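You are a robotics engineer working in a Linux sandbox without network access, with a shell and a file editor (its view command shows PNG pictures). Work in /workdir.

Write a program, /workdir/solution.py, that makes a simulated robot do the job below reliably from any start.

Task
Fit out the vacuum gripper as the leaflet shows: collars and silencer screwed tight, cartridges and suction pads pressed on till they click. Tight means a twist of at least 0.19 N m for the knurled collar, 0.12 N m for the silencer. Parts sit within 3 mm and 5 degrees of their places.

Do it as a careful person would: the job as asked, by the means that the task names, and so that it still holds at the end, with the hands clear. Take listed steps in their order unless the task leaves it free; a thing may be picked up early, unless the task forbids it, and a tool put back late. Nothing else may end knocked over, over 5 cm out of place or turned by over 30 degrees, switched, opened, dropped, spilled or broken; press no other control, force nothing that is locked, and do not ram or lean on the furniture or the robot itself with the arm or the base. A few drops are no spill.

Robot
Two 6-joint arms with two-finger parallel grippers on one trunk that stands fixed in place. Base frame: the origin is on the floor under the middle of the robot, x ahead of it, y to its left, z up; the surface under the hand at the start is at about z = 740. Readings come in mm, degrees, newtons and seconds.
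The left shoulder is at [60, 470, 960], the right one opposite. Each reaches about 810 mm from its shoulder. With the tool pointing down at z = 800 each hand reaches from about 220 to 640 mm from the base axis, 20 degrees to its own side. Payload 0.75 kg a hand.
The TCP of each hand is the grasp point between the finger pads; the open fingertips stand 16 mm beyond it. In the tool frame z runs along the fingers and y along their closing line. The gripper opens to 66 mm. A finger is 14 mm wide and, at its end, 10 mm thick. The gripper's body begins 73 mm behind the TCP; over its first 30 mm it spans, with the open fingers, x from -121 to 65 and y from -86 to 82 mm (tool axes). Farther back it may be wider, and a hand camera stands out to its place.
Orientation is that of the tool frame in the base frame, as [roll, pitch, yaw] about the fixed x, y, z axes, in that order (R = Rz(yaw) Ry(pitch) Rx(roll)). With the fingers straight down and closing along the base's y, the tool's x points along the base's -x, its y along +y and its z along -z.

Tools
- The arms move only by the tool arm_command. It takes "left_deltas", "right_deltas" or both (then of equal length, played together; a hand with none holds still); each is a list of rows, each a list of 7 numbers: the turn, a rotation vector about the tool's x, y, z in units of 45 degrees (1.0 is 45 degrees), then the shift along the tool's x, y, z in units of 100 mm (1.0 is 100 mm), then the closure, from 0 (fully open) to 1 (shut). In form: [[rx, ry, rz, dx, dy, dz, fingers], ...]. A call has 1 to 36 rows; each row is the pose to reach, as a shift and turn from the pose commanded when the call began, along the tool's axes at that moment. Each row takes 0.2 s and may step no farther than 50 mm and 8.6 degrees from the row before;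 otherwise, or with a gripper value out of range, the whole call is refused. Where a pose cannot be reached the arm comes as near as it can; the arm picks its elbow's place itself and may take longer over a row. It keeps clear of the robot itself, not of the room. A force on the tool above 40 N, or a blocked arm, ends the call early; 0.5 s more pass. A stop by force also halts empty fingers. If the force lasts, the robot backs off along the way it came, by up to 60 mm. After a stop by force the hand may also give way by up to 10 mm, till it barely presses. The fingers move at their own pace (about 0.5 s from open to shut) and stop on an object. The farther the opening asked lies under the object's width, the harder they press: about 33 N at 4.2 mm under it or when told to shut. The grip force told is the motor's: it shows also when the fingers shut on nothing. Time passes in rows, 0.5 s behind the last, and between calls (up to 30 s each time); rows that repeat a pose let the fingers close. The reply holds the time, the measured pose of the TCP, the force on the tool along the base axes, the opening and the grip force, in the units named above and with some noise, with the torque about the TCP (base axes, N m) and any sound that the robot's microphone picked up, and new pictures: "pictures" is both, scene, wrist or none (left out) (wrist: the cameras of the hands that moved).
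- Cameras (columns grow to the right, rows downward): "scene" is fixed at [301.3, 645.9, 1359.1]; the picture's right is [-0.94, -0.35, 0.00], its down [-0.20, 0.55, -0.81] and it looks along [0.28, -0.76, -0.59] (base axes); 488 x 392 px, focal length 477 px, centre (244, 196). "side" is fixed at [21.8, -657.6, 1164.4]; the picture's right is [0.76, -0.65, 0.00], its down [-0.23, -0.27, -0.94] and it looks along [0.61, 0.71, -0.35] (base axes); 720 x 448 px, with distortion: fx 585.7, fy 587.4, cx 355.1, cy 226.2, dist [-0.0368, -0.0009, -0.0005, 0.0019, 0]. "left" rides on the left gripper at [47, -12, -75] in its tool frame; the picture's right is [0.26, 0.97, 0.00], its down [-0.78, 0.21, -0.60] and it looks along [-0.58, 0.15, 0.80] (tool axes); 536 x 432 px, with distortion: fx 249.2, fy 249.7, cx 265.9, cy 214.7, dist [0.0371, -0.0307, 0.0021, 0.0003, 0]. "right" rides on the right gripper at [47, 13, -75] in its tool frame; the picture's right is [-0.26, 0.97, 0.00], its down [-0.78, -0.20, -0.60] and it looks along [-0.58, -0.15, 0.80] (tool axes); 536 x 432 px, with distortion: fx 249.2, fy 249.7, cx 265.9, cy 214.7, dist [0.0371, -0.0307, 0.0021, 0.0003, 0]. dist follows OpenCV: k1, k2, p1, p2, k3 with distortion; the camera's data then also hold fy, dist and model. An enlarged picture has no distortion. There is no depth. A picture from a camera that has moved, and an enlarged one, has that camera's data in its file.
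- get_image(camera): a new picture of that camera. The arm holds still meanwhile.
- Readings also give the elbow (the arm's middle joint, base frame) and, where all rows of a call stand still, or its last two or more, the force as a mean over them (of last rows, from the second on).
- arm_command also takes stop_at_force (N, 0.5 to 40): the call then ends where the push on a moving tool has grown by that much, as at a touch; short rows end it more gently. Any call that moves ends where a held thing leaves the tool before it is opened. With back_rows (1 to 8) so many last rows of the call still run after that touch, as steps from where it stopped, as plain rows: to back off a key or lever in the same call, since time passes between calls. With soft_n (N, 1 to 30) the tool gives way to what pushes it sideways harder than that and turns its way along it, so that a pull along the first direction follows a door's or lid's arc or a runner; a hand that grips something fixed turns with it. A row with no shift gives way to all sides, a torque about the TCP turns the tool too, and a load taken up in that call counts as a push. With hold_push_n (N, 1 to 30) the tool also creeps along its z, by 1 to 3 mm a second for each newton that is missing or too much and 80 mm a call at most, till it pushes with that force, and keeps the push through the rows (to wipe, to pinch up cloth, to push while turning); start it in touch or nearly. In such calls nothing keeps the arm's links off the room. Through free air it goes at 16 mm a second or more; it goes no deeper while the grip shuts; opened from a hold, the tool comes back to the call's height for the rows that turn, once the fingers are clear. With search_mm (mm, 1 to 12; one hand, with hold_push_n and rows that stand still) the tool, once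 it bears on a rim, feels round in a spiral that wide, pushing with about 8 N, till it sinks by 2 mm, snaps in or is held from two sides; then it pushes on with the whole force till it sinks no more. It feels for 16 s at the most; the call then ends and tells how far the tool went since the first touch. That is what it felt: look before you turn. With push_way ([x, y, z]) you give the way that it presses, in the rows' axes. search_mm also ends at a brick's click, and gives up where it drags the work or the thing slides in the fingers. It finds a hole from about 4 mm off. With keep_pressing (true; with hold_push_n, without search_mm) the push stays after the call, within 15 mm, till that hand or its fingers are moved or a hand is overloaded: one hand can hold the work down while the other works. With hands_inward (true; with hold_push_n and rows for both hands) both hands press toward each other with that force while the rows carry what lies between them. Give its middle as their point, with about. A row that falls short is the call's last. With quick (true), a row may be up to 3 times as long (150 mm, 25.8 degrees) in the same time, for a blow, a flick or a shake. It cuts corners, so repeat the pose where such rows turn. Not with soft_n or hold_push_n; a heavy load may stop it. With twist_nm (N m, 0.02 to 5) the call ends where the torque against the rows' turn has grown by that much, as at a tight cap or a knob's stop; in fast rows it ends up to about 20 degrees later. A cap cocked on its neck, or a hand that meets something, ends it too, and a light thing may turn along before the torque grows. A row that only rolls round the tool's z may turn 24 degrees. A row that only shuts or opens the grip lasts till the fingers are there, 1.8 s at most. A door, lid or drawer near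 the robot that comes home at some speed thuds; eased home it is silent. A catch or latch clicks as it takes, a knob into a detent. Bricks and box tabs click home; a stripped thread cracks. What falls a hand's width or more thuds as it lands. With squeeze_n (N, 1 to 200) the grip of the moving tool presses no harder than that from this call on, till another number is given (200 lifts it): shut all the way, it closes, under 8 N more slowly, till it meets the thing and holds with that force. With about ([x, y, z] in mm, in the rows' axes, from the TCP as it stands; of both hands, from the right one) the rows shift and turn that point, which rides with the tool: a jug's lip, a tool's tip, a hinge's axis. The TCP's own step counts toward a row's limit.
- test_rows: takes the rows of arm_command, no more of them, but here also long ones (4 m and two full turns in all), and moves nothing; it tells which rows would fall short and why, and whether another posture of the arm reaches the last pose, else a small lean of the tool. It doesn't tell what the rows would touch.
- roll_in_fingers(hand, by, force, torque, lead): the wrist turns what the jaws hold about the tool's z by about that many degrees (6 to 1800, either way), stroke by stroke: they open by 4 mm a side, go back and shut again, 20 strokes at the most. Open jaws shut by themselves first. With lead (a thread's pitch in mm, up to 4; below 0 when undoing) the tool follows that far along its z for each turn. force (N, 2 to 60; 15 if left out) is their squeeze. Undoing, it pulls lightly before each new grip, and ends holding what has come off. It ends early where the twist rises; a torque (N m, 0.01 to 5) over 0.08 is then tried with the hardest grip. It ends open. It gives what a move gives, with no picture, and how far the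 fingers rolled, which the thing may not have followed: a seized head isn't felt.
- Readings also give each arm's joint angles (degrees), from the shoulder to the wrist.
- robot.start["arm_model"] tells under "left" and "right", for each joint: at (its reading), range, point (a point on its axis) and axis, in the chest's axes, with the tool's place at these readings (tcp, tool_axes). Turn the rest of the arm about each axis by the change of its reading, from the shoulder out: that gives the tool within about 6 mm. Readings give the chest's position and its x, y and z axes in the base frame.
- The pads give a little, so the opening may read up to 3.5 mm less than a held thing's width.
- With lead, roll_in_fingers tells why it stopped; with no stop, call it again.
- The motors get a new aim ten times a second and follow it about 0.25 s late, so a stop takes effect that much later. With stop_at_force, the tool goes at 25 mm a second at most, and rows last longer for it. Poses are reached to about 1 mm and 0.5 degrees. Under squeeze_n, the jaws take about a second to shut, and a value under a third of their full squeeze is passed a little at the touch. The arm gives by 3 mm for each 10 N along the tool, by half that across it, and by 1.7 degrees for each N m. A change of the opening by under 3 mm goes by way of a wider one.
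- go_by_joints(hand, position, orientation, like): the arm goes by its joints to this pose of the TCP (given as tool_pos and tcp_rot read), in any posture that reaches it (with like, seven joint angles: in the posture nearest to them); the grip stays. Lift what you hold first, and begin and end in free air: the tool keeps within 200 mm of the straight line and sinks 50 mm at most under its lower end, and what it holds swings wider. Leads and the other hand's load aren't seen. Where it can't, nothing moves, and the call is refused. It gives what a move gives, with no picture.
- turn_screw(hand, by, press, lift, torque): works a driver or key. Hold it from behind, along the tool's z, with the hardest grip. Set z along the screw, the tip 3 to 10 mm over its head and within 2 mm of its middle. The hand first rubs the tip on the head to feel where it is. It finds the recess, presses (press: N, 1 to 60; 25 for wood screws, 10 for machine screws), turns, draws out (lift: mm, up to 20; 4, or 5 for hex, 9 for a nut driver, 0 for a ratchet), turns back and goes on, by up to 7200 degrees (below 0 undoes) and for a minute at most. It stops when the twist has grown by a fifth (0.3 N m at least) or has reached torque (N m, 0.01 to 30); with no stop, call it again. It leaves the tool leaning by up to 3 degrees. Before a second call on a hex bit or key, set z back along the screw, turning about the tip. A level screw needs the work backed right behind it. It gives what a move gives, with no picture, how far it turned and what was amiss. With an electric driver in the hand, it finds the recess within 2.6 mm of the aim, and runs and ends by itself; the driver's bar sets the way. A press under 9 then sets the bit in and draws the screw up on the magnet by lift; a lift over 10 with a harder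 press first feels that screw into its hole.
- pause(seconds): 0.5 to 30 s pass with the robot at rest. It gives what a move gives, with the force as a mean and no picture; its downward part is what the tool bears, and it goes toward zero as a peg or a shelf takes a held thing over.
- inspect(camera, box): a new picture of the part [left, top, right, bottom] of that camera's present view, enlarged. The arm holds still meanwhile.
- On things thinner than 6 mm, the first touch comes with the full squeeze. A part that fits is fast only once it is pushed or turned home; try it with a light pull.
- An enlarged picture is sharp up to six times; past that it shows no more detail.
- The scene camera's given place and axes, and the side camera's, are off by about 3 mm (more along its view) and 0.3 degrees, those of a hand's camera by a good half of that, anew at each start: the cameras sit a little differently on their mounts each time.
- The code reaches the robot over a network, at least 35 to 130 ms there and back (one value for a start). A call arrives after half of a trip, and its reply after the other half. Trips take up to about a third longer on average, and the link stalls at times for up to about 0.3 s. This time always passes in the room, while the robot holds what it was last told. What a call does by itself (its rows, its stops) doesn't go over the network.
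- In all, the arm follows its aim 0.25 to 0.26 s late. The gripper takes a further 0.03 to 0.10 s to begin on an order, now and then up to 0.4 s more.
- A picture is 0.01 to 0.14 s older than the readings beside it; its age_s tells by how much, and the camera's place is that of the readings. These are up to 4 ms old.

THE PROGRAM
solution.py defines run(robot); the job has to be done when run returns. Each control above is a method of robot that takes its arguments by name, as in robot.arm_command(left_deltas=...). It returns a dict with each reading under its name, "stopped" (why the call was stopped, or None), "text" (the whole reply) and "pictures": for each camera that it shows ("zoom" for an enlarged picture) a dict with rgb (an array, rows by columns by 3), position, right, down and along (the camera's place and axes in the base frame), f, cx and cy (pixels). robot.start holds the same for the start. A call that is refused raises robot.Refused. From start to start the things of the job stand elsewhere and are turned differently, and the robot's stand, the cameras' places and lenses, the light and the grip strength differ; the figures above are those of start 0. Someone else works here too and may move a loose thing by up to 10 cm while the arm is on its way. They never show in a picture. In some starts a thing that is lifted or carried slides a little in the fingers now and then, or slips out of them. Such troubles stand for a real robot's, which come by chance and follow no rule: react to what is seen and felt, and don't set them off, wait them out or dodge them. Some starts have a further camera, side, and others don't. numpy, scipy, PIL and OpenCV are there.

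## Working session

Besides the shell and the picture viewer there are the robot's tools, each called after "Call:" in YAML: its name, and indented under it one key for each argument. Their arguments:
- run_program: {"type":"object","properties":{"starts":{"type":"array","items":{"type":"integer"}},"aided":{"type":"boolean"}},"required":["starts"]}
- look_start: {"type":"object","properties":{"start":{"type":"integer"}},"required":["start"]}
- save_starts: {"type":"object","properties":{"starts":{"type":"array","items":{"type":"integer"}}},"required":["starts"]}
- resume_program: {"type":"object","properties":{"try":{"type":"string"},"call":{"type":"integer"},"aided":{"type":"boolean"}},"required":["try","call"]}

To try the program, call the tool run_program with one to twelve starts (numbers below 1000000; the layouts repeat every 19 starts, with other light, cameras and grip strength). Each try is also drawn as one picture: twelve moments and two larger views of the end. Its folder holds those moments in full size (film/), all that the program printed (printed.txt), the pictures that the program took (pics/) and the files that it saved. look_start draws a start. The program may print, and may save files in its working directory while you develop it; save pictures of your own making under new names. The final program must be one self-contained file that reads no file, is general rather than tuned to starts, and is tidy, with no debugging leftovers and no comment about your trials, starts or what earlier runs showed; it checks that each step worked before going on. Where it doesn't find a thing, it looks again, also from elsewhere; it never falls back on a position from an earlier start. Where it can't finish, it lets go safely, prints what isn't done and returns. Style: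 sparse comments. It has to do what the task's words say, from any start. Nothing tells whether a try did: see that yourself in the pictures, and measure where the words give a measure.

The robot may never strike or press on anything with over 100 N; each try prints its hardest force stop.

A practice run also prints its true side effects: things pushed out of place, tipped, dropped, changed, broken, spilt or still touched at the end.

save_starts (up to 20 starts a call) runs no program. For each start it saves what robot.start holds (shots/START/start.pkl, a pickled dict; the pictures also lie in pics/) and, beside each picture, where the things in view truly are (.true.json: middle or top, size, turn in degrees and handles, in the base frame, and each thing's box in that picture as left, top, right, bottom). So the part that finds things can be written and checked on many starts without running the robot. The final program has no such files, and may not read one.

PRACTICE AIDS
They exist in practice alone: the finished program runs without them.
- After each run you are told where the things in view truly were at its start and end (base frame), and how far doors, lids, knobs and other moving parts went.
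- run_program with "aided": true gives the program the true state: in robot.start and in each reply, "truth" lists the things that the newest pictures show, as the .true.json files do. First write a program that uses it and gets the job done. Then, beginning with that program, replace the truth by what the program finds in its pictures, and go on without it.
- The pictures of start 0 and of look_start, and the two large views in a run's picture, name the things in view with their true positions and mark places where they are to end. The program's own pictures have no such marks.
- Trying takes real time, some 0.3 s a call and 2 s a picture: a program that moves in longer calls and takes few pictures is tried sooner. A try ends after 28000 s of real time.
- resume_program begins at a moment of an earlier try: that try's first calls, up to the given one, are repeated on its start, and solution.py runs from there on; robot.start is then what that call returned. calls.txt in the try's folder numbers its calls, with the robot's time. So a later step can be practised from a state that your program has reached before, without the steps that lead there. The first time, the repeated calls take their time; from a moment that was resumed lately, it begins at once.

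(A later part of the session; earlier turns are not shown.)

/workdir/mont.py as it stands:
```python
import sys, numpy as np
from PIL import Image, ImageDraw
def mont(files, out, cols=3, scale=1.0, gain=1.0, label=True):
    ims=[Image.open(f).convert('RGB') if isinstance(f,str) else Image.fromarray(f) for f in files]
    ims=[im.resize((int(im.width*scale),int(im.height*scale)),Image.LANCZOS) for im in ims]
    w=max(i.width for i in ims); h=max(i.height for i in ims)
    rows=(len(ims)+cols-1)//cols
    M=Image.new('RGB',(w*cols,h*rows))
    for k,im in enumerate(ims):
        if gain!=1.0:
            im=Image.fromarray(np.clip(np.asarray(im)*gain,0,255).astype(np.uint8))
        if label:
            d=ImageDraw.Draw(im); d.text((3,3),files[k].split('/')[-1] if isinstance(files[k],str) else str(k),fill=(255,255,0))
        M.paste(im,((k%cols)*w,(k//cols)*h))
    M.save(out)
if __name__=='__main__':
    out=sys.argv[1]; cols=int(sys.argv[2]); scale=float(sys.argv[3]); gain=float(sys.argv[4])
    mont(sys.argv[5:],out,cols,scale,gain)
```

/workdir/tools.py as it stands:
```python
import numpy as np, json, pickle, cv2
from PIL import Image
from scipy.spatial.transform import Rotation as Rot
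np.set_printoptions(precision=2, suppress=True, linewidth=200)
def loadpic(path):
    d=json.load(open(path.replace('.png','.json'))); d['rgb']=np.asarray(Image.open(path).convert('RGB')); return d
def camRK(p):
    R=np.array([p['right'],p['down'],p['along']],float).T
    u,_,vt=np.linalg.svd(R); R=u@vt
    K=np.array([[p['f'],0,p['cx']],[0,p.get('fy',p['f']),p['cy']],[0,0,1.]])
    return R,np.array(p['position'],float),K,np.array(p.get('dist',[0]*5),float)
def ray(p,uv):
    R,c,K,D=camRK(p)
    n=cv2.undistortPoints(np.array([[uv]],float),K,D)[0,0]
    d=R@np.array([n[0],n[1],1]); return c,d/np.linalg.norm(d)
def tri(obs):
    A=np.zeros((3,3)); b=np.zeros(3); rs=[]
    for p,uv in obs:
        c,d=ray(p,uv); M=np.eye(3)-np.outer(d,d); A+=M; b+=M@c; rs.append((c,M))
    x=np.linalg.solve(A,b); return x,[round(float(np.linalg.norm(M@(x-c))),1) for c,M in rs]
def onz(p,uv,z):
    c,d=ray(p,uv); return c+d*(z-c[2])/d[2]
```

```bash
cd /workdir; ls runs; grep -h '^T' runs/00[45]*/printed.txt; cut -c1-230 runs/*start5/printed.txt
```

```text
002_start0
003_start0
004_start0
004_start5
T 1797835336.6715
Traceback (most recent call last):
T 1797835336.6689267
T 1797835412.2772093
T 1797835336.6689267
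to 2.4 [302.0, -452.2, 1048.0] [-179.4, 0.1, 180.0] F [4.4, 0.6, 1.7] T [0.06, -0.12, 0.03] o 65.8 0.1 q [4.7, -22.0, 0.0, 114.4, -0.6, 87.6, 4.7] None
to 5.4 [300.6, 449.4, 1049.4] [-179.4, -0.5, -179.9] F [3.9, -0.1, 1.8] T [0.07, 0.14, 0.0] o 65.9 0.1 q [4.4, -21.9, 0.0, 114.2, 0.6, 88.3, 4.4] None
to 9.0 [468.4, -65.0, 907.2] [-179.4, 24.1, -134.9] F [-4.7, -4.9, 1.2] T [-0.17, 0.1, 0.03] o 65.8 0.0 q [45.0, 31.7, 0.0, 76.5, -0.8, 47.7, 0.4] None
to 9.8 [469.9, -60.0, 911.6] [-179.8, 25.1, -134.7] F [-5.3, -5.0, 0.3] T [-0.07, -0.02, 0.0] o 65.8 0.0 q [45.1, 32.2, 0.0, 75.3, -0.2, 47.6, 0.0] None
step [2. 0. 0.] 10.6 [471.8, -57.7, 911.0] [-179.9, 25.3, -134.7] F [-5.9, -5.9, -0.6] T [0.08, -0.18, -0.04] o 65.8 0.1 q [45.1, 32.5, 0.0, 74.7, -0.1, 47.6, -0.1] None
step [2. 0. 0.] 11.4 [472.5, -55.5, 912.1] [-179.9, 25.4, -134.6] F [-5.1, -5.0, -1.1] T [0.1, -0.15, 0.02] o 65.8 0.1 q [45.1, 32.7, 0.0, 74.3, 0.0, 47.8, -0.4] None
step [2. 0. 0.] 12.2 [472.7, -54.7, 911.2] [180.0, 25.4, -134.6] F [-5.7, -4.6, -0.4] T [0.06, -0.19, -0.04] o 65.8 0.1 q [45.0, 33.1, 0.0, 73.7, 0.1, 48.0, -0.4] None
step [2. 0. 0.] 12.9 [476.4, -55.9, 911.9] [-179.8, 25.3, -134.6] F [-5.6, -5.8, 0.7] T [0.12, -0.15, 0.01] o 65.8 0.1 q [44.8, 33.2, 0.0, 73.3, 0.2, 48.3, -0.7] None
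step [2. 0. 0.] 13.8 [476.6, -55.3, 911.8] [-179.9, 25.3, -134.6] F [-5.2, -5.5, -0.1] T [0.1, -0.19, -0.02] o 65.8 0.1 q [44.7, 33.5, 0.0, 72.8, 0.3, 48.4, -0.9] None
step [2. 0. 0.] 14.6 [479.2, -55.9, 910.8] [179.9, 25.2, -134.7] F [-5.7, -5.1, -0.7] T [0.08, -0.14, 0.01] o 65.8 0.2 q [44.5, 33.8, 0.0, 72.4, 0.4, 48.6, -1.0] None
step [2. 0. 0.] 15.3 [483.1, -56.1, 911.8] [-179.9, 25.3, -134.7] F [-6.8, -5.4, -0.5] T [0.08, -0.11, -0.01] o 65.8 0.1 q [44.4, 34.1, 0.0, 71.7, 0.5, 48.9, -1.2] None
step [2. 0. 0.] 16.1 [483.2, -54.4, 913.4] [-179.9, 25.3, -134.7] F [-5.9, -4.6, 0.6] T [0.13, -0.17, 0.0] o 65.8 0.1 q [44.2, 34.4, 0.0, 71.1, 0.6, 49.2, -1.4] None
step [-2.  0.  0.] 16.9 [483.3, -54.3, 913.4] [-179.9, 25.3, -134.7] F [-2.5, -2.0, 1.1] T [-0.01, -0.06, 0.0] o 65.8 0.1 q [44.2, 34.4, 0.0, 71.1, 0.6, 49.2, -1.4] None
step [-2.  0.  0.] 17.7 [482.9, -56.4, 911.5] [-179.9, 25.1, -134.8] F [1.8, 2.3, 2.2] T [-0.11, 0.12, 0.01] o 65.8 0.0 q [44.2, 34.4, 0.0, 71.3, 0.6, 49.2, -1.4] None
step [-2.  0.  0.] 18.5 [481.1, -56.6, 907.4] [179.9, 24.7, -134.9] F [3.6, 3.8, 1.2] T [-0.1, 0.18, -0.01] o 65.8 0.0 q [44.2, 34.4, 0.0, 72.0, 0.6, 48.8, -1.2] None
step [-2.  0.  0.] 19.3 [479.8, -56.7, 905.2] [-180.0, 24.6, -134.9] F [3.8, 4.4, 0.7] T [-0.11, 0.16, 0.04] o 65.8 0.0 q [44.5, 34.4, 0.0, 72.3, 0.5, 48.7, -1.0] None
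step [-2.  0.  0.] 20.1 [477.9, -58.2, 901.8] [-180.0, 24.2, -134.8] F [6.2, 4.9, -0.4] T [-0.08, 0.12, 0.02] o 65.8 0.1 q [44.6, 34.4, 0.0, 73.0, 0.4, 48.5, -0.9] None
step [-2.  0.  0.] 20.9 [474.7, -56.8, 898.6] [180.0, 23.9, -134.8] F [6.6, 7.2, -1.0] T [-0.12, 0.17, -0.02] o 65.8 0.1 q [44.8, 34.4, 0.0, 73.5, 0.3, 48.2, -0.6] None
step [-2.  0.  0.] 21.7 [472.1, -58.4, 897.7] [180.0, 23.6, -135.0] F [8.1, 6.8, -1.1] T [-0.1, 0.19, -0.04] o 65.8 0.1 q [44.9, 34.3, 0.0, 74.0, 0.2, 48.0, -0.4] None
step [-2.  0.  0.] 22.5 [471.2, -58.3, 897.5] [179.9, 23.8, -134.9] F [7.5, 6.5, -1.4] T [-0.13, 0.16, -0.02] o 65.8 0.0 q [45.0, 34.0, 0.0, 74.6, 0.1, 47.7, -0.2] None
step [-2.  0.  0.] 23.3 [469.0, -57.5, 898.0] [179.9, 23.8, -134.9] F [6.9, 6.8, -0.9] T [-0.08, 0.17, -0.01] o 65.8 0.1 q [45.2, 33.6, 0.0, 75.1, 0.0, 47.5, 0.1] None
step [-2.  0.  0.] 24.1 [467.2, -57.2, 896.7] [179.8, 23.8, -134.9] F [6.7, 6.6, -1.6] T [-0.13, 0.16, -0.01] o 65.8 0.0 q [45.4, 33.5, 0.0, 75.4, -0.1, 47.4, 0.3] None
step [-2.  0.  0.] 24.9 [465.5, -57.8, 897.5] [179.8, 23.8, -134.9] F [7.4, 6.1, -0.7] T [-0.11, 0.16, 0.02] o 65.8 0.2 q [45.6, 33.1, 0.0, 76.0, -0.2, 47.2, 0.5] None
step [-2.  0.  0.] 25.7 [465.1, -56.5, 897.8] [179.8, 23.8, -134.9] F [7.4, 6.6, 0.0] T [-0.12, 0.15, -0.02] o 65.8 0.2 q [45.7, 32.9, 0.0, 76.3, -0.3, 47.0, 0.8] None
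step [2. 0. 0.] 26.4 [464.8, -56.3, 898.0] [179.9, 23.8, -134.9] F [5.6, 6.1, -1.9] T [-0.09, 0.09, 0.02] o 65.8 0.1 q [45.8, 32.9, 0.0, 76.4, -0.3, 47.0, 0.8] None
step [2. 0. 0.] 27.2 [464.8, -56.2, 898.2] [180.0, 23.9, -134.9] F [-0.9, 0.6, -2.4] T [0.04, -0.09, -0.01] o 65.8 0.1 q [45.8, 32.9, 0.0, 76.4, -0.3, 47.0, 0.7] None
step [2. 0. 0.] 28.0 [465.3, -57.5, 902.5] [180.0, 24.3, -134.9] F [-1.8, -1.4, -1.3] T [0.09, -0.13, 0.03] o 65.8 0.0 q [45.6, 32.8, 0.0, 75.8, -0.2, 47.1, 0.4] None
step [2. 0. 0.] 28.8 [466.9, -56.5, 904.8] [180.0, 24.6, -134.7] F [-2.8, -2.3, -1.6] T [0.09, -0.16, 0.02] o 65.8 0.1 q [45.4, 32.8, 0.0, 75.4, -0.1, 47.3, 0.2] None
step [0. 2. 0.] 29.6 [469.4, -55.2, 906.0] [180.0, 24.8, -134.7] F [-3.4, -4.3, -1.2] T [0.12, -0.15, 0.03] o 65.8 0.0 q [45.4, 32.8, 0.0, 74.9, -0.1, 47.5, 0.1] None
step [0. 2. 0.] 30.4 [470.0, -55.3, 910.8] [180.0, 25.1, -134.8] F [-4.1, -4.4, -1.2] T [0.15, -0.11, -0.01] o 65.8 0.1 q [45.4, 32.8, 0.0, 74.4, -0.1, 47.7, 0.2] None
step [0. 2. 0.] 31.2 [469.9, -52.4, 912.8] [179.9, 25.2, -134.8] F [-5.6, -5.6, -0.5] T [0.17, -0.1, 0.02] o 65.8 0.1 q [45.6, 32.9, 0.0, 73.9, -0.2, 48.0, 0.5] None
step [0. 2. 0.] 32.0 [469.6, -49.4, 911.6] [179.9, 25.2, -134.8] F [-5.4, -5.3, -1.7] T [0.2, -0.07, -0.01] o 65.8 0.0 q [45.7, 33.2, 0.0, 73.4, -0.3, 48.2, 0.7] None
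step [0. 2. 0.] 32.8 [469.7, -49.3, 911.0] [179.9, 25.2, -134.8] F [-6.4, -6.6, -0.7] T [0.17, -0.08, 0.01] o 65.8 0.1 q [45.9, 33.5, 0.0, 72.9, -0.4, 48.4, 1.0] None
step [0. 2. 0.] 33.6 [469.7, -46.5, 912.3] [-180.0, 25.2, -135.0] F [-5.3, -5.4, -0.7] T [0.17, -0.08, -0.02] o 65.8 0.0 q [46.0, 33.9, 0.0, 72.2, -0.4, 48.7, 1.0] None
step [0. 2. 0.] 34.4 [470.3, -43.0, 912.8] [179.9, 25.2, -134.9] F [-4.9, -6.6, -0.6] T [0.15, -0.08, 0.02] o 65.8 0.1 q [46.2, 34.2, 0.0, 71.7, -0.5, 48.8, 1.3] None
step [0. 2. 0.] 35.2 [469.8, -42.7, 912.4] [179.9, 25.2, -134.9] F [-5.1, -6.3, -0.3] T [0.18, -0.11, 0.03] o 65.8 0.1 q [46.3, 34.5, 0.0, 71.3, -0.6, 49.0, 1.4] None
step [ 0. -2.  0.] 36.0 [469.8, -42.6, 912.5] [179.9, 25.2, -134.9] F [-3.8, -3.9, 0.3] T [0.13, -0.1, -0.01] o 65.8 0.1 q [46.3, 34.5, 0.0, 71.2, -0.6, 49.0, 1.4] None
step [ 0. -2.  0.] 36.8 [469.8, -42.6, 912.4] [179.9, 25.2, -134.9] F [1.2, 0.7, 0.1] T [-0.06, 0.03, -0.02] o 65.8 0.1 q [46.3, 34.5, 0.0, 71.2, -0.6, 49.0, 1.4] None
step [ 0. -2.  0.] 37.5 [468.6, -43.5, 906.8] [179.9, 24.7, -134.6] F [3.8, 4.0, 1.5] T [-0.2, 0.1, 0.02] o 65.8 0.0 q [46.3, 34.5, 0.0, 71.9, -0.6, 48.9, 1.2] None
step [ 0. -2.  0.] 38.3 [467.7, -46.5, 903.5] [-180.0, 24.4, -134.7] F [4.3, 6.1, -0.2] T [-0.16, 0.09, 0.01] o 65.8 0.1 q [46.1, 34.5, 0.0, 72.6, -0.5, 48.7, 1.0] None
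step [ 0. -2.  0.] 39.1 [468.1, -49.1, 902.1] [180.0, 24.1, -134.8] F [6.6, 6.4, -1.2] T [-0.2, 0.08, -0.01] o 65.8 0.1 q [46.0, 34.5, 0.0, 73.0, -0.4, 48.5, 0.9] None
step [ 0. -2.  0.] 39.9 [468.2, -51.6, 898.5] [-179.9, 23.7, -134.8] F [7.3, 6.9, -0.9] T [-0.15, 0.09, 0.01] o 65.8 0.0 q [45.8, 34.5, 0.0, 73.6, -0.3, 48.2, 0.7] None
step [ 0. -2.  0.] 40.7 [469.0, -52.7, 896.9] [180.0, 23.7, -134.7] F [6.6, 7.9, -1.4] T [-0.17, 0.12, 0.01] o 65.8 0.1 q [45.6, 34.3, 0.0, 74.0, -0.2, 48.0, 0.4] None
step [ 0. -2.  0.] 41.5 [468.6, -56.6, 898.4] [-180.0, 23.8, -134.7] F [7.3, 7.6, -1.8] T [-0.14, 0.08, 0.02] o 65.8 0.0 q [45.4, 33.9, 0.0, 74.7, -0.1, 47.7, 0.2] None
step [ 0. -2.  0.] 42.3 [469.2, -56.9, 897.3] [-180.0, 23.8, -134.7] F [6.8, 8.4, -1.3] T [-0.15, 0.1, 0.02] o 65.8 0.0 q [45.3, 33.7, 0.0, 75.0, 0.0, 47.5, -0.1] None
step [ 0. -2.  0.] 43.1 [468.3, -59.6, 897.8] [-180.0, 23.8, -134.7] F [6.6, 7.6, -1.8] T [-0.18, 0.1, 0.02] o 65.8 0.0 q [45.2, 33.4, 0.0, 75.6, 0.0, 47.3, -0.2] None
step [ 0. -2.  0.] 43.9 [468.9, -60.5, 897.8] [-179.9, 23.8, -134.6] F [7.1, 7.0, -1.4] T [-0.16, 0.1, -0.02] o 65.8 0.1 q [45.0, 33.1, 0.0, 76.1, 0.2, 47.1, -0.5] None
step [ 0. -2.  0.] 44.7 [467.8, -63.0, 897.8] [-179.9, 23.8, -134.6] F [6.9, 7.6, -1.4] T [-0.15, 0.12, 0.01] o 65.8 0.0 q [44.8, 32.8, 0.0, 76.4, 0.2, 47.0, -0.7] None
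step [0. 2. 0.] 45.5 [467.7, -63.1, 898.0] [-179.9, 23.8, -134.6] F [2.0, 1.5, -1.8] T [-0.01, -0.02, 0.01] o 65.8 0.1 q [44.8, 32.8, 0.0, 76.5, 0.2, 46.9, -0.7] None
step [0. 2. 0.] 46.3 [468.6, -63.1, 898.5] [180.0, 24.1, -134.6] F [-0.6, -0.7, -3.3] T [0.17, -0.14, 0.0] o 65.8 0.1 q [44.8, 32.7, 0.0, 76.3, 0.2, 46.9, -0.7] None
step [0. 2. 0.] 47.1 [470.1, -61.1, 903.0] [180.0, 24.4, -134.7] F [-1.7, -2.3, -1.1] T [0.18, -0.09, -0.01] o 65.8 0.0 q [44.9, 32.7, 0.0, 75.8, 0.2, 47.1, -0.4] None
step [0. 2. 0.] 47.9 [469.8, -58.4, 906.0] [-180.0, 24.7, -134.9] F [-2.7, -3.8, -1.3] T [0.15, -0.07, -0.04] o 65.8 0.1 q [45.1, 32.7, 0.0, 75.2, 0.1, 47.4, -0.1] None
step [0. 0. 2.] 48.6 [470.5, -57.7, 906.9] [-180.0, 24.7, -134.9] F [-3.4, -3.4, -0.8] T [0.19, -0.12, 0.0] o 65.8 0.2 q [45.1, 32.7, 0.0, 75.0, 0.1, 47.6, -0.1] None
step [0. 0. 2.] 49.5 [470.3, -57.9, 907.1] [180.0, 24.6, -134.9] F [-1.2, -1.3, -2.0] T [0.18, -0.09, 0.0] o 65.8 0.1 q [45.1, 32.7, 0.0, 74.9, 0.1, 47.8, -0.1] None
step [0. 0. 2.] 50.2 [469.5, -58.1, 908.2] [180.0, 24.4, -134.9] F [-1.2, -2.1, -2.8] T [0.2, -0.09, 0.01] o 65.8 0.1 q [45.1, 32.7, 0.0, 74.7, 0.1, 48.3, -0.1] None
step [0. 0. 2.] 51.0 [470.5, -59.0, 909.7] [-180.0, 24.2, -134.8] F [-1.1, -1.2, -2.2] T [0.21, -0.09, 0.04] o 65.8 0.1 q [45.1, 32.7, 0.0, 74.5, 0.1, 48.6, -0.1] None
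step [0. 0. 2.] 51.8 [470.3, -59.2, 910.0] [-180.0, 24.1, -134.8] F [-0.7, -1.3, -2.3] T [0.14, -0.06, -0.01] o 65.8 0.0 q [45.1, 32.7, 0.0, 74.5, 0.1, 48.8, -0.1] None
step [0. 0. 2.] 52.6 [470.1, -59.4, 910.2] [-179.9, 24.0, -134.9] F [-0.4, -0.3, -2.9] T [0.15, -0.12, 0.01] o 65.8 0.1 q [45.1, 32.7, 0.0, 74.4, 0.0, 49.0, -0.1] None
step [0. 0. 2.] 53.4 [469.9, -58.9, 911.3] [-180.0, 23.9, -134.8] F [1.6, 0.4, -2.4] T [0.18, -0.11, -0.01] o 65.8 0.1 q [45.1, 32.6, 0.0, 74.2, 0.0, 49.3, -0.1] None
step [0. 0. 2.] 54.2 [469.0, -58.3, 911.9] [-180.0, 23.8, -134.8] F [-0.2, -0.3, -3.7] T [0.14, -0.09, -0.02] o 65.8 0.0 q [45.1, 32.6, 0.0, 73.8, 0.0, 49.8, -0.1] None
step [ 0.  0. -2.] 55.0 [469.0, -58.2, 912.1] [180.0, 23.9, -134.9] F [2.7, 3.5, -1.1] T [-0.04, 0.1, 0.03] o 65.8 0.1 q [45.1, 32.6, 0.0, 73.8, 0.0, 49.8, -0.1] None
step [ 0.  0. -2.] 55.8 [471.1, -58.1, 913.0] [179.9, 24.2, -134.8] F [3.1, 3.0, -0.1] T [-0.1, 0.14, 0.01] o 65.8 0.1 q [45.1, 32.6, 0.0, 73.8, 0.0, 49.6, -0.1] None
step [ 0.  0. -2.] 56.6 [470.8, -57.7, 915.1] [-179.9, 24.4, -134.9] F [4.7, 3.2, 0.4] T [-0.13, 0.16, -0.01] o 65.8 0.1 q [45.1, 32.6, 0.0, 73.8, 0.0, 49.3, -0.1] None
step [ 0.  0. -2.] 57.4 [471.2, -57.2, 915.2] [180.0, 24.6, -134.8] F [3.6, 4.1, 0.2] T [-0.12, 0.16, -0.04] o 65.8 0.1 q [45.1, 32.6, 0.0, 73.8, 0.0, 49.0, -0.1] None
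step [ 0.  0. -2.] 58.2 [471.0, -55.4, 913.8] [-180.0, 24.8, -134.9] F [3.4, 3.3, 1.2] T [-0.14, 0.14, 0.01] o 65.8 0.0 q [45.1, 32.6, 0.0, 74.0, 0.0, 48.7, -0.1] None
step [ 0.  0. -2.] 59.0 [469.8, -56.9, 912.5] [-180.0, 24.8, -134.9] F [3.5, 2.3, 1.3] T [-0.12, 0.12, 0.01] o 65.8 0.1 q [45.1, 32.6, 0.0, 74.3, 0.0, 48.4, -0.1] None
step [ 0.  0. -2.] 59.8 [470.2, -56.4, 912.7] [-179.9, 24.9, -134.7] F [2.6, 2.2, 2.2] T [-0.09, 0.16, -0.04] o 65.8 0.0 q [45.2, 32.6, 0.0, 74.3, 0.0, 48.2, -0.1] None
step [ 0.  0. -2.] 60.6 [471.4, -56.0, 911.5] [-180.0, 25.0, -134.8] F [2.4, 1.2, 0.8] T [-0.14, 0.15, 0.03] o 65.8 0.1 q [45.2, 32.6, 0.0, 74.5, 0.0, 47.9, -0.1] None
step [ 0.  0. -2.] 61.4 [471.5, -55.8, 911.0] [180.0, 25.3, -134.8] F [1.9, 2.1, 1.0] T [-0.13, 0.17, -0.04] o 65.8 0.2 q [45.2, 32.6, 0.0, 74.7, 0.0, 47.5, -0.1] None
step [ 0.  0. -2.] 62.1 [471.1, -56.4, 910.9] [179.9, 25.5, -134.8] F [0.8, 1.8, 2.2] T [-0.13, 0.15, 0.03] o 65.8 0.1 q [45.2, 32.6, 0.0, 74.8, 0.0, 47.2, -0.1] None
step [ 0.  0. -2.] 62.9 [471.7, -56.1, 909.1] [-180.0, 25.3, -134.8] F [0.9, 0.8, 2.1] T [-0.1, 0.17, 0.02] o 65.8 0.0 q [45.2, 32.6, 0.0, 75.2, 0.0, 46.9, -0.1] None
step [ 0.  0. -2.] 63.7 [472.0, -55.8, 909.1] [-180.0, 25.6, -134.8] F [-0.1, -0.2, 2.6] T [-0.09, 0.15, -0.02] o 65.8 0.0 q [45.2, 32.6, 0.0, 75.2, 0.0, 46.7, -0.1] None
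step [0. 0. 2.] 64.5 [471.8, -55.9, 908.7] [-180.0, 25.5, -134.7] F [0.4, 0.5, 1.0] T [0.01, 0.02, -0.01] o 65.8 0.2 q [45.2, 32.6, 0.0, 75.3, 0.0, 46.7, 0.0] None
step [0. 0. 2.] 65.3 [471.1, -56.5, 908.9] [180.0, 25.5, -134.8] F [-1.8, -3.3, -0.6] T [0.2, -0.11, 0.03] o 65.8 0.0 q [45.2, 32.6, 0.0, 75.3, 0.0, 46.8, 0.0] None
step [0. 0. 2.] 66.1 [470.6, -57.0, 908.6] [179.9, 25.1, -134.8] F [-2.2, -3.1, 0.1] T [0.19, -0.13, -0.01] o 65.8 0.0 q [45.2, 32.6, 0.0, 75.3, 0.0, 47.0, 0.0] None
step [0. 0. 2.] 66.9 [470.1, -57.9, 907.0] [-180.0, 24.8, -134.8] F [-2.0, -2.9, -1.6] T [0.16, -0.15, 0.02] o 65.8 0.1 q [45.2, 32.6, 0.0, 75.2, 0.0, 47.3, 0.0] None
T 1797835412.2772093
```

```bash
cd /workdir; P=runs/004_start0/pics; ls $P/*zoom.png | tr '\n' ' '; F=($(ls $P/*zoom.png)); python3 mont.py v/a.png 3 0.95 1.0 ${F[@]:0:9}; python3 mont.py v/b.png 4 0.68 1.5 ${F[@]:11:14}
```

```text
runs/004_start0/pics/004_zoom.png runs/004_start0/pics/005_zoom.png runs/004_start0/pics/006_zoom.png runs/004_start0/pics/007_zoom.png runs/004_start0/pics/008_zoom.png runs/004_start0/pics/009_zoom.png runs/004_start0/pics/010_zoom.png runs/004_start0/pics/011_zoom.png runs/004_start0/pics/012_zoom.png runs/004_start0/pics/013_zoom.png runs/004_start0/pics/014_zoom.png runs/004_start0/pics/016_zoom.png runs/004_start0/pics/017_zoom.png runs/004_start0/pics/020_zoom.png runs/004_start0/pics/021_zoom.png runs/004_start0/pics/023_zoom.png runs/004_start0/pics/024_zoom.png runs/004_start0/pics/027_zoom.png runs/004_start0/pics/028_zoom.png runs/004_start0/pics/030_zoom.png runs/004_start0/pics/031_zoom.png runs/004_start0/pics/034_zoom.png runs/004_start0/pics/035_zoom.png runs/004_start0/pics/037_zoom.png runs/004_start0/pics/038_zoom.png 
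```

View /workdir/v/a.png

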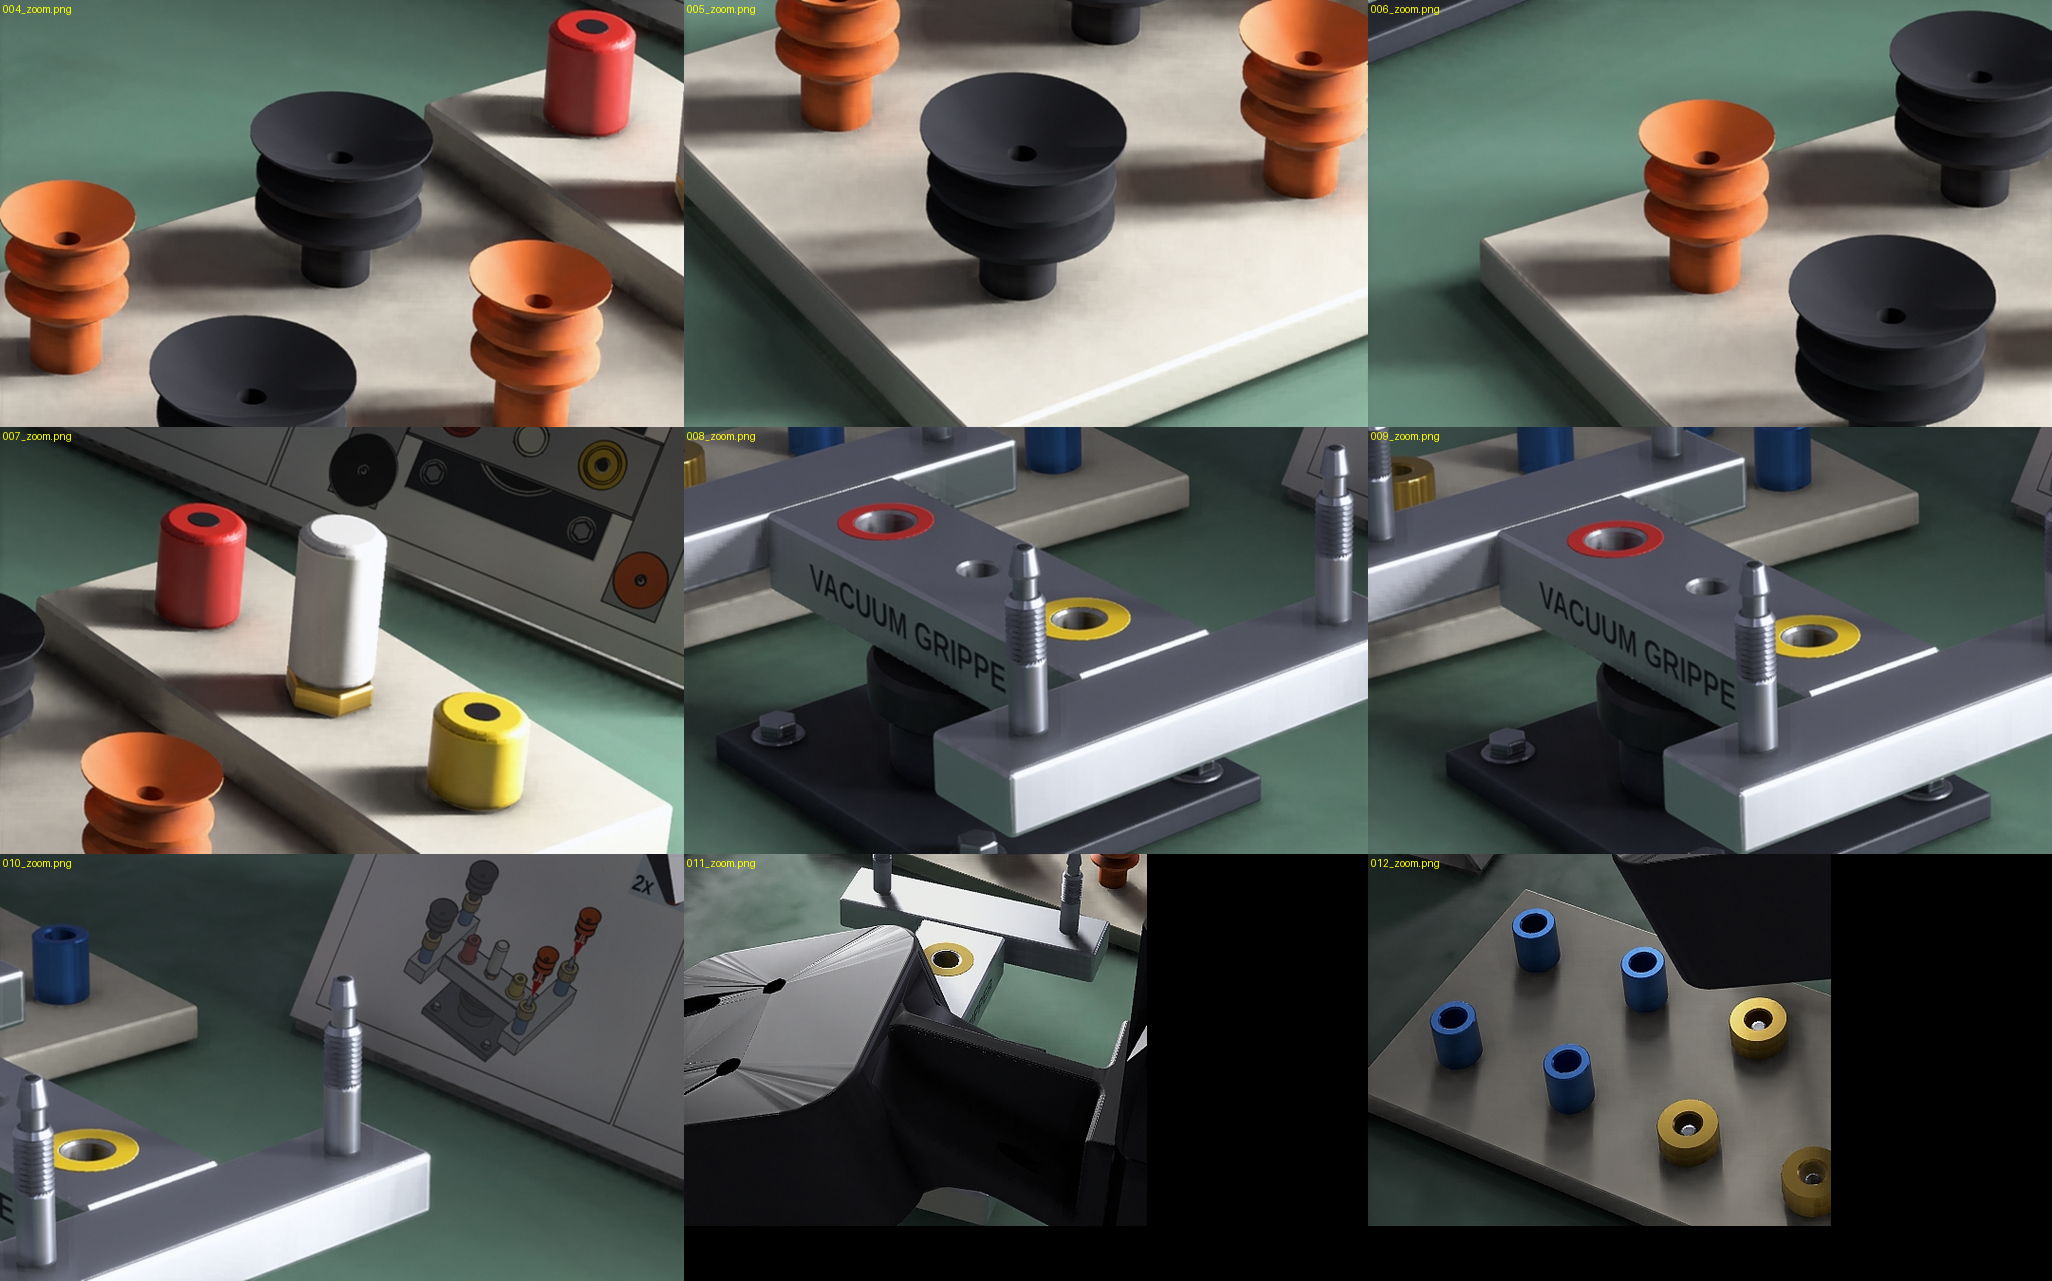

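View /workdir/v/b.png

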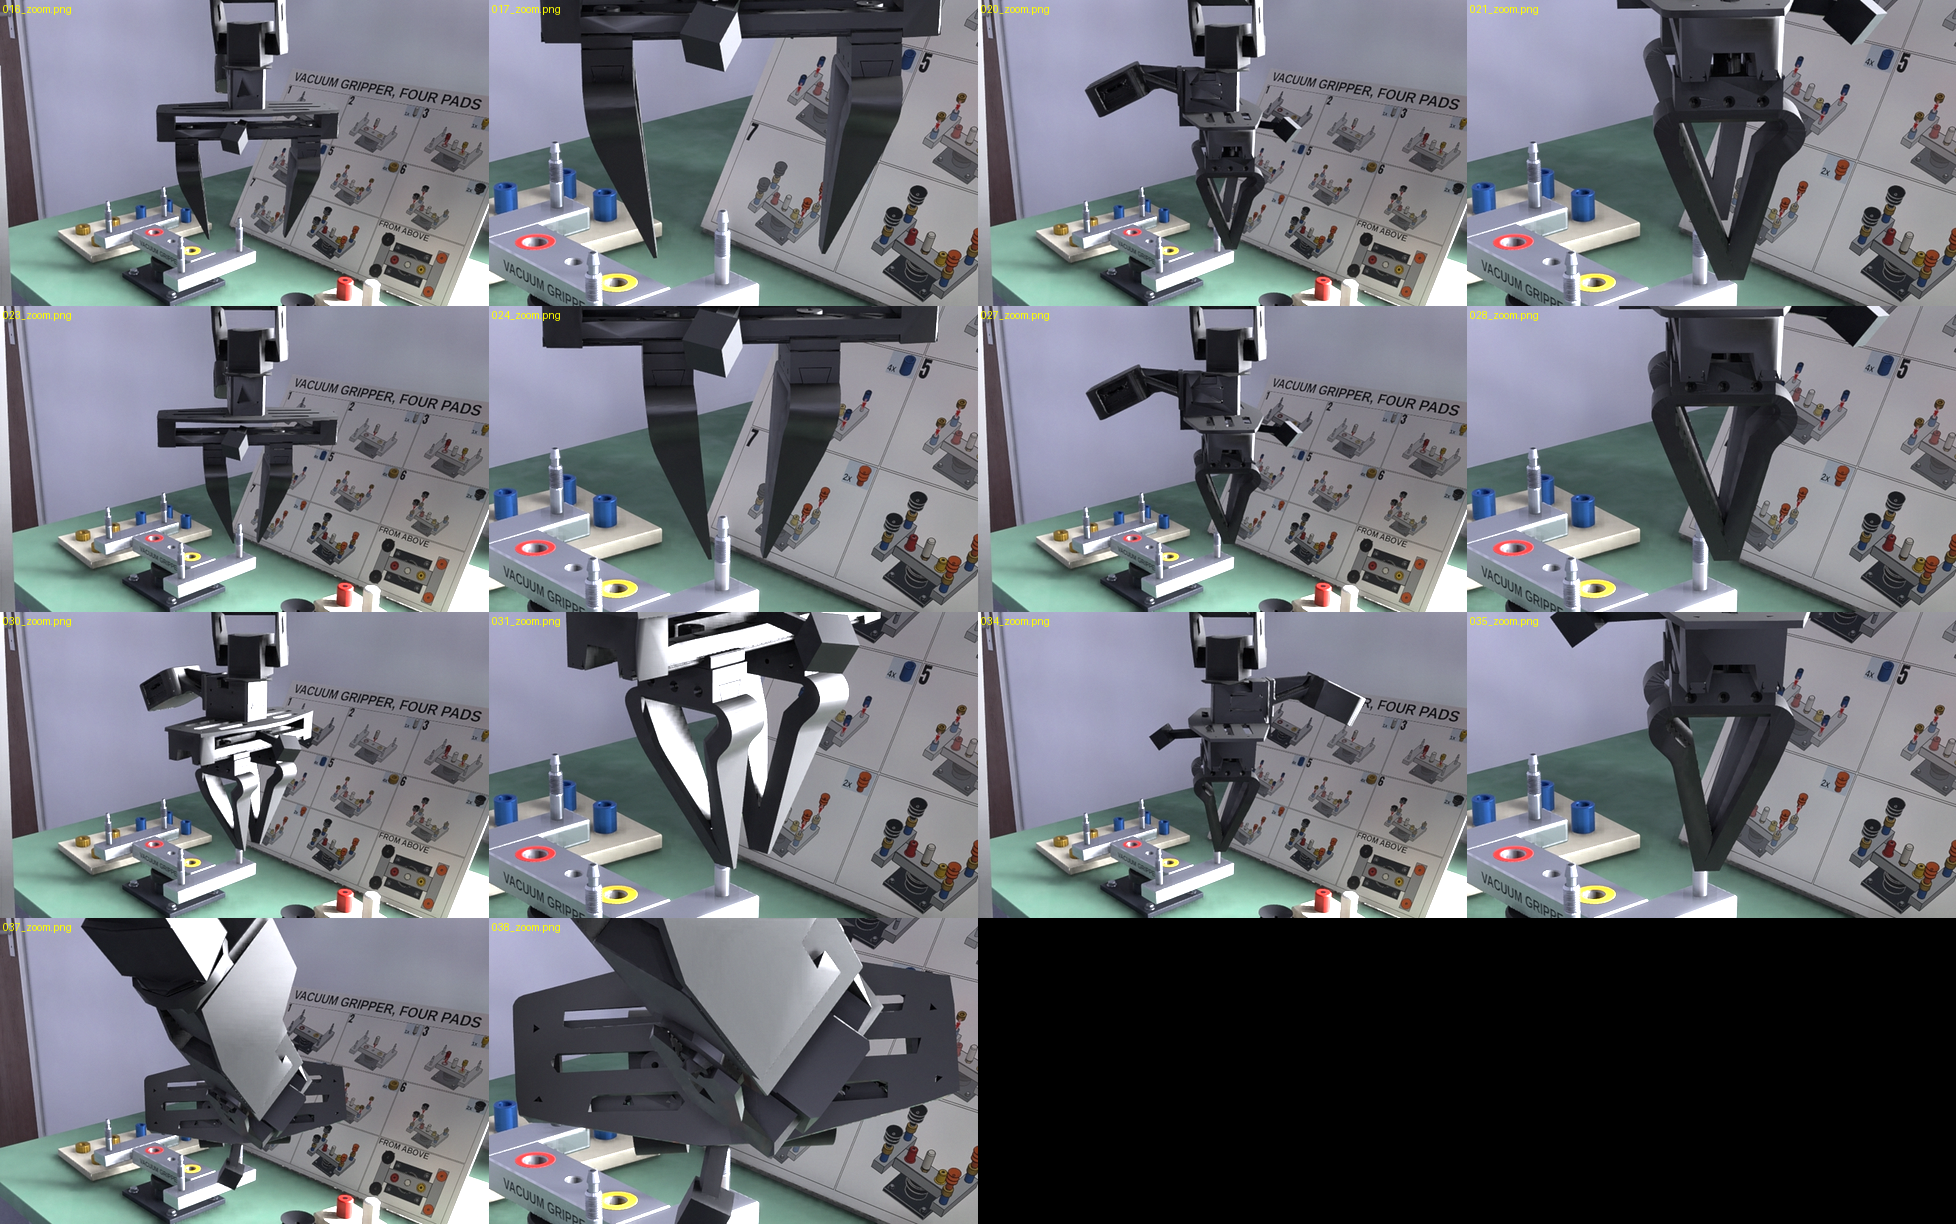

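```bash
cd /workdir; cat > kin0.py <<'EOF'
from tools import *
def rpy(a): return Rot.from_euler('xyz', a, degrees=True).as_matrix()
def rv(v): return Rot.from_rotvec(v).as_matrix()
IDX=[0,1,3,4,5,6]
class Kin:
    def __init__(s,start,h):
        m=start['arm_model'][h]
        s.at=np.radians(m['at'])[IDX]; s.pt=np.array(m['point'])[IDX]+[0,0,960]; a=np.array(m['axis'])[IDX]; s.ax=a/np.linalg.norm(a,axis=1)[:,None]
        s.p=np.array(m['tcp'])+[0,0,960]; R=np.array(m['tool_axes']).T; u,_,vt=np.linalg.svd(R); s.R=u@vt
    def fk(s,q):
        R=np.eye(3); t=np.zeros(3); A=[];P=[]
        for i in range(6):
            A.append(R@s.ax[i]); P.append(R@s.pt[i]+t)
            Ri=rv(s.ax[i]*(q[i]-s.at[i])); t=R@(s.pt[i]-Ri@s.pt[i])+t; R=R@Ri
        p=R@s.p+t; A=np.array(A); P=np.array(P)
        return p,R@s.R,np.vstack([np.cross(A,p-P).T,A.T]),P
    def ik(s,p,R,q):
        q=q.copy()
        for i in range(30):
            p0,R0,J,_=s.fk(q); e=np.r_[p-p0,Rot.from_matrix(R@R0.T).as_rotvec()]
            d=np.linalg.solve(J,e); q+=d*min(1,0.3/abs(d).max())
            if abs(d).max()<1e-7: break
        return q
EOF
python3 - <<'EOF'
from kin0 import *
for s in (0,1,5):
    st=pickle.load(open(f'shots/{s}/start.pkl','rb'))
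    for h in ('left','right'):
        k=Kin(st,h); p,R,J,P=k.fk(np.zeros(6)); print(s,h,p,R.round(3).tolist(),P.round(1).tolist(),J[3:].T.round(3).tolist())
st,log=pickle.load(open('runs/004_start5/log.pkl','rb'))
h='right'; k=Kin(st,h)
pc,Rc=k.p.copy(),k.R.copy()
E=[];T=[];Q=[];D=[]
for name,tag,kw,r in log:
    if h+'_deltas' not in kw: continue
    row=np.array(kw[h+'_deltas'][-1]); pc=pc+Rc@row[3:6]*100; Rc=Rc@rv(np.radians(row[:3]*45))
    q=np.radians(r[h+'_joint angles'])[IDX]; p,R,J,_=k.fk(q)
    qc=k.ik(pc,Rc,q); qm=k.ik(np.array(r[h+'_tool_pos']),rpy(r[h+'_tcp_rot']),q)
    tau=J.T@np.r_[np.array(r[h+'_wrist_force'])/1000,r[h+'_ft_torque']]
    E.append(np.degrees(qc-q));T.append(tau);Q.append(np.degrees(qm-q)); D.append(np.array(r[h+'_tool_pos'])-p)
E=np.array(E);T=np.array(T);Q=np.array(Q);D=np.array(D)
print('pos-fk',D[3:].mean(0),D[3:].std(0),'q diff',Q[3:].std(0))
for j in range(6):
    A=np.c_[E[3:,j],np.ones(len(E)-3)]; c=np.linalg.lstsq(A,T[3:,j],rcond=None)[0]; print(j,'k Nm/rad',c[0]*57.3,'e0',-c[1]/c[0],'res',(A@c-T[3:,j]).std(),'e range',E[3:,j].min(),E[3:,j].max(),'tau',T[3:,j].min(),T[3:,j].max())
import matplotlib
EOF
```

```text
Traceback (most recent call last):
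  File "<stdin>", line 5, in <module>
  File "/workdir/kin0.py", line 7, in __init__
    m=start['arm_model'][h]
      ~~~~~^^^^^^^^^^^^^
KeyError: 'arm_model'
```

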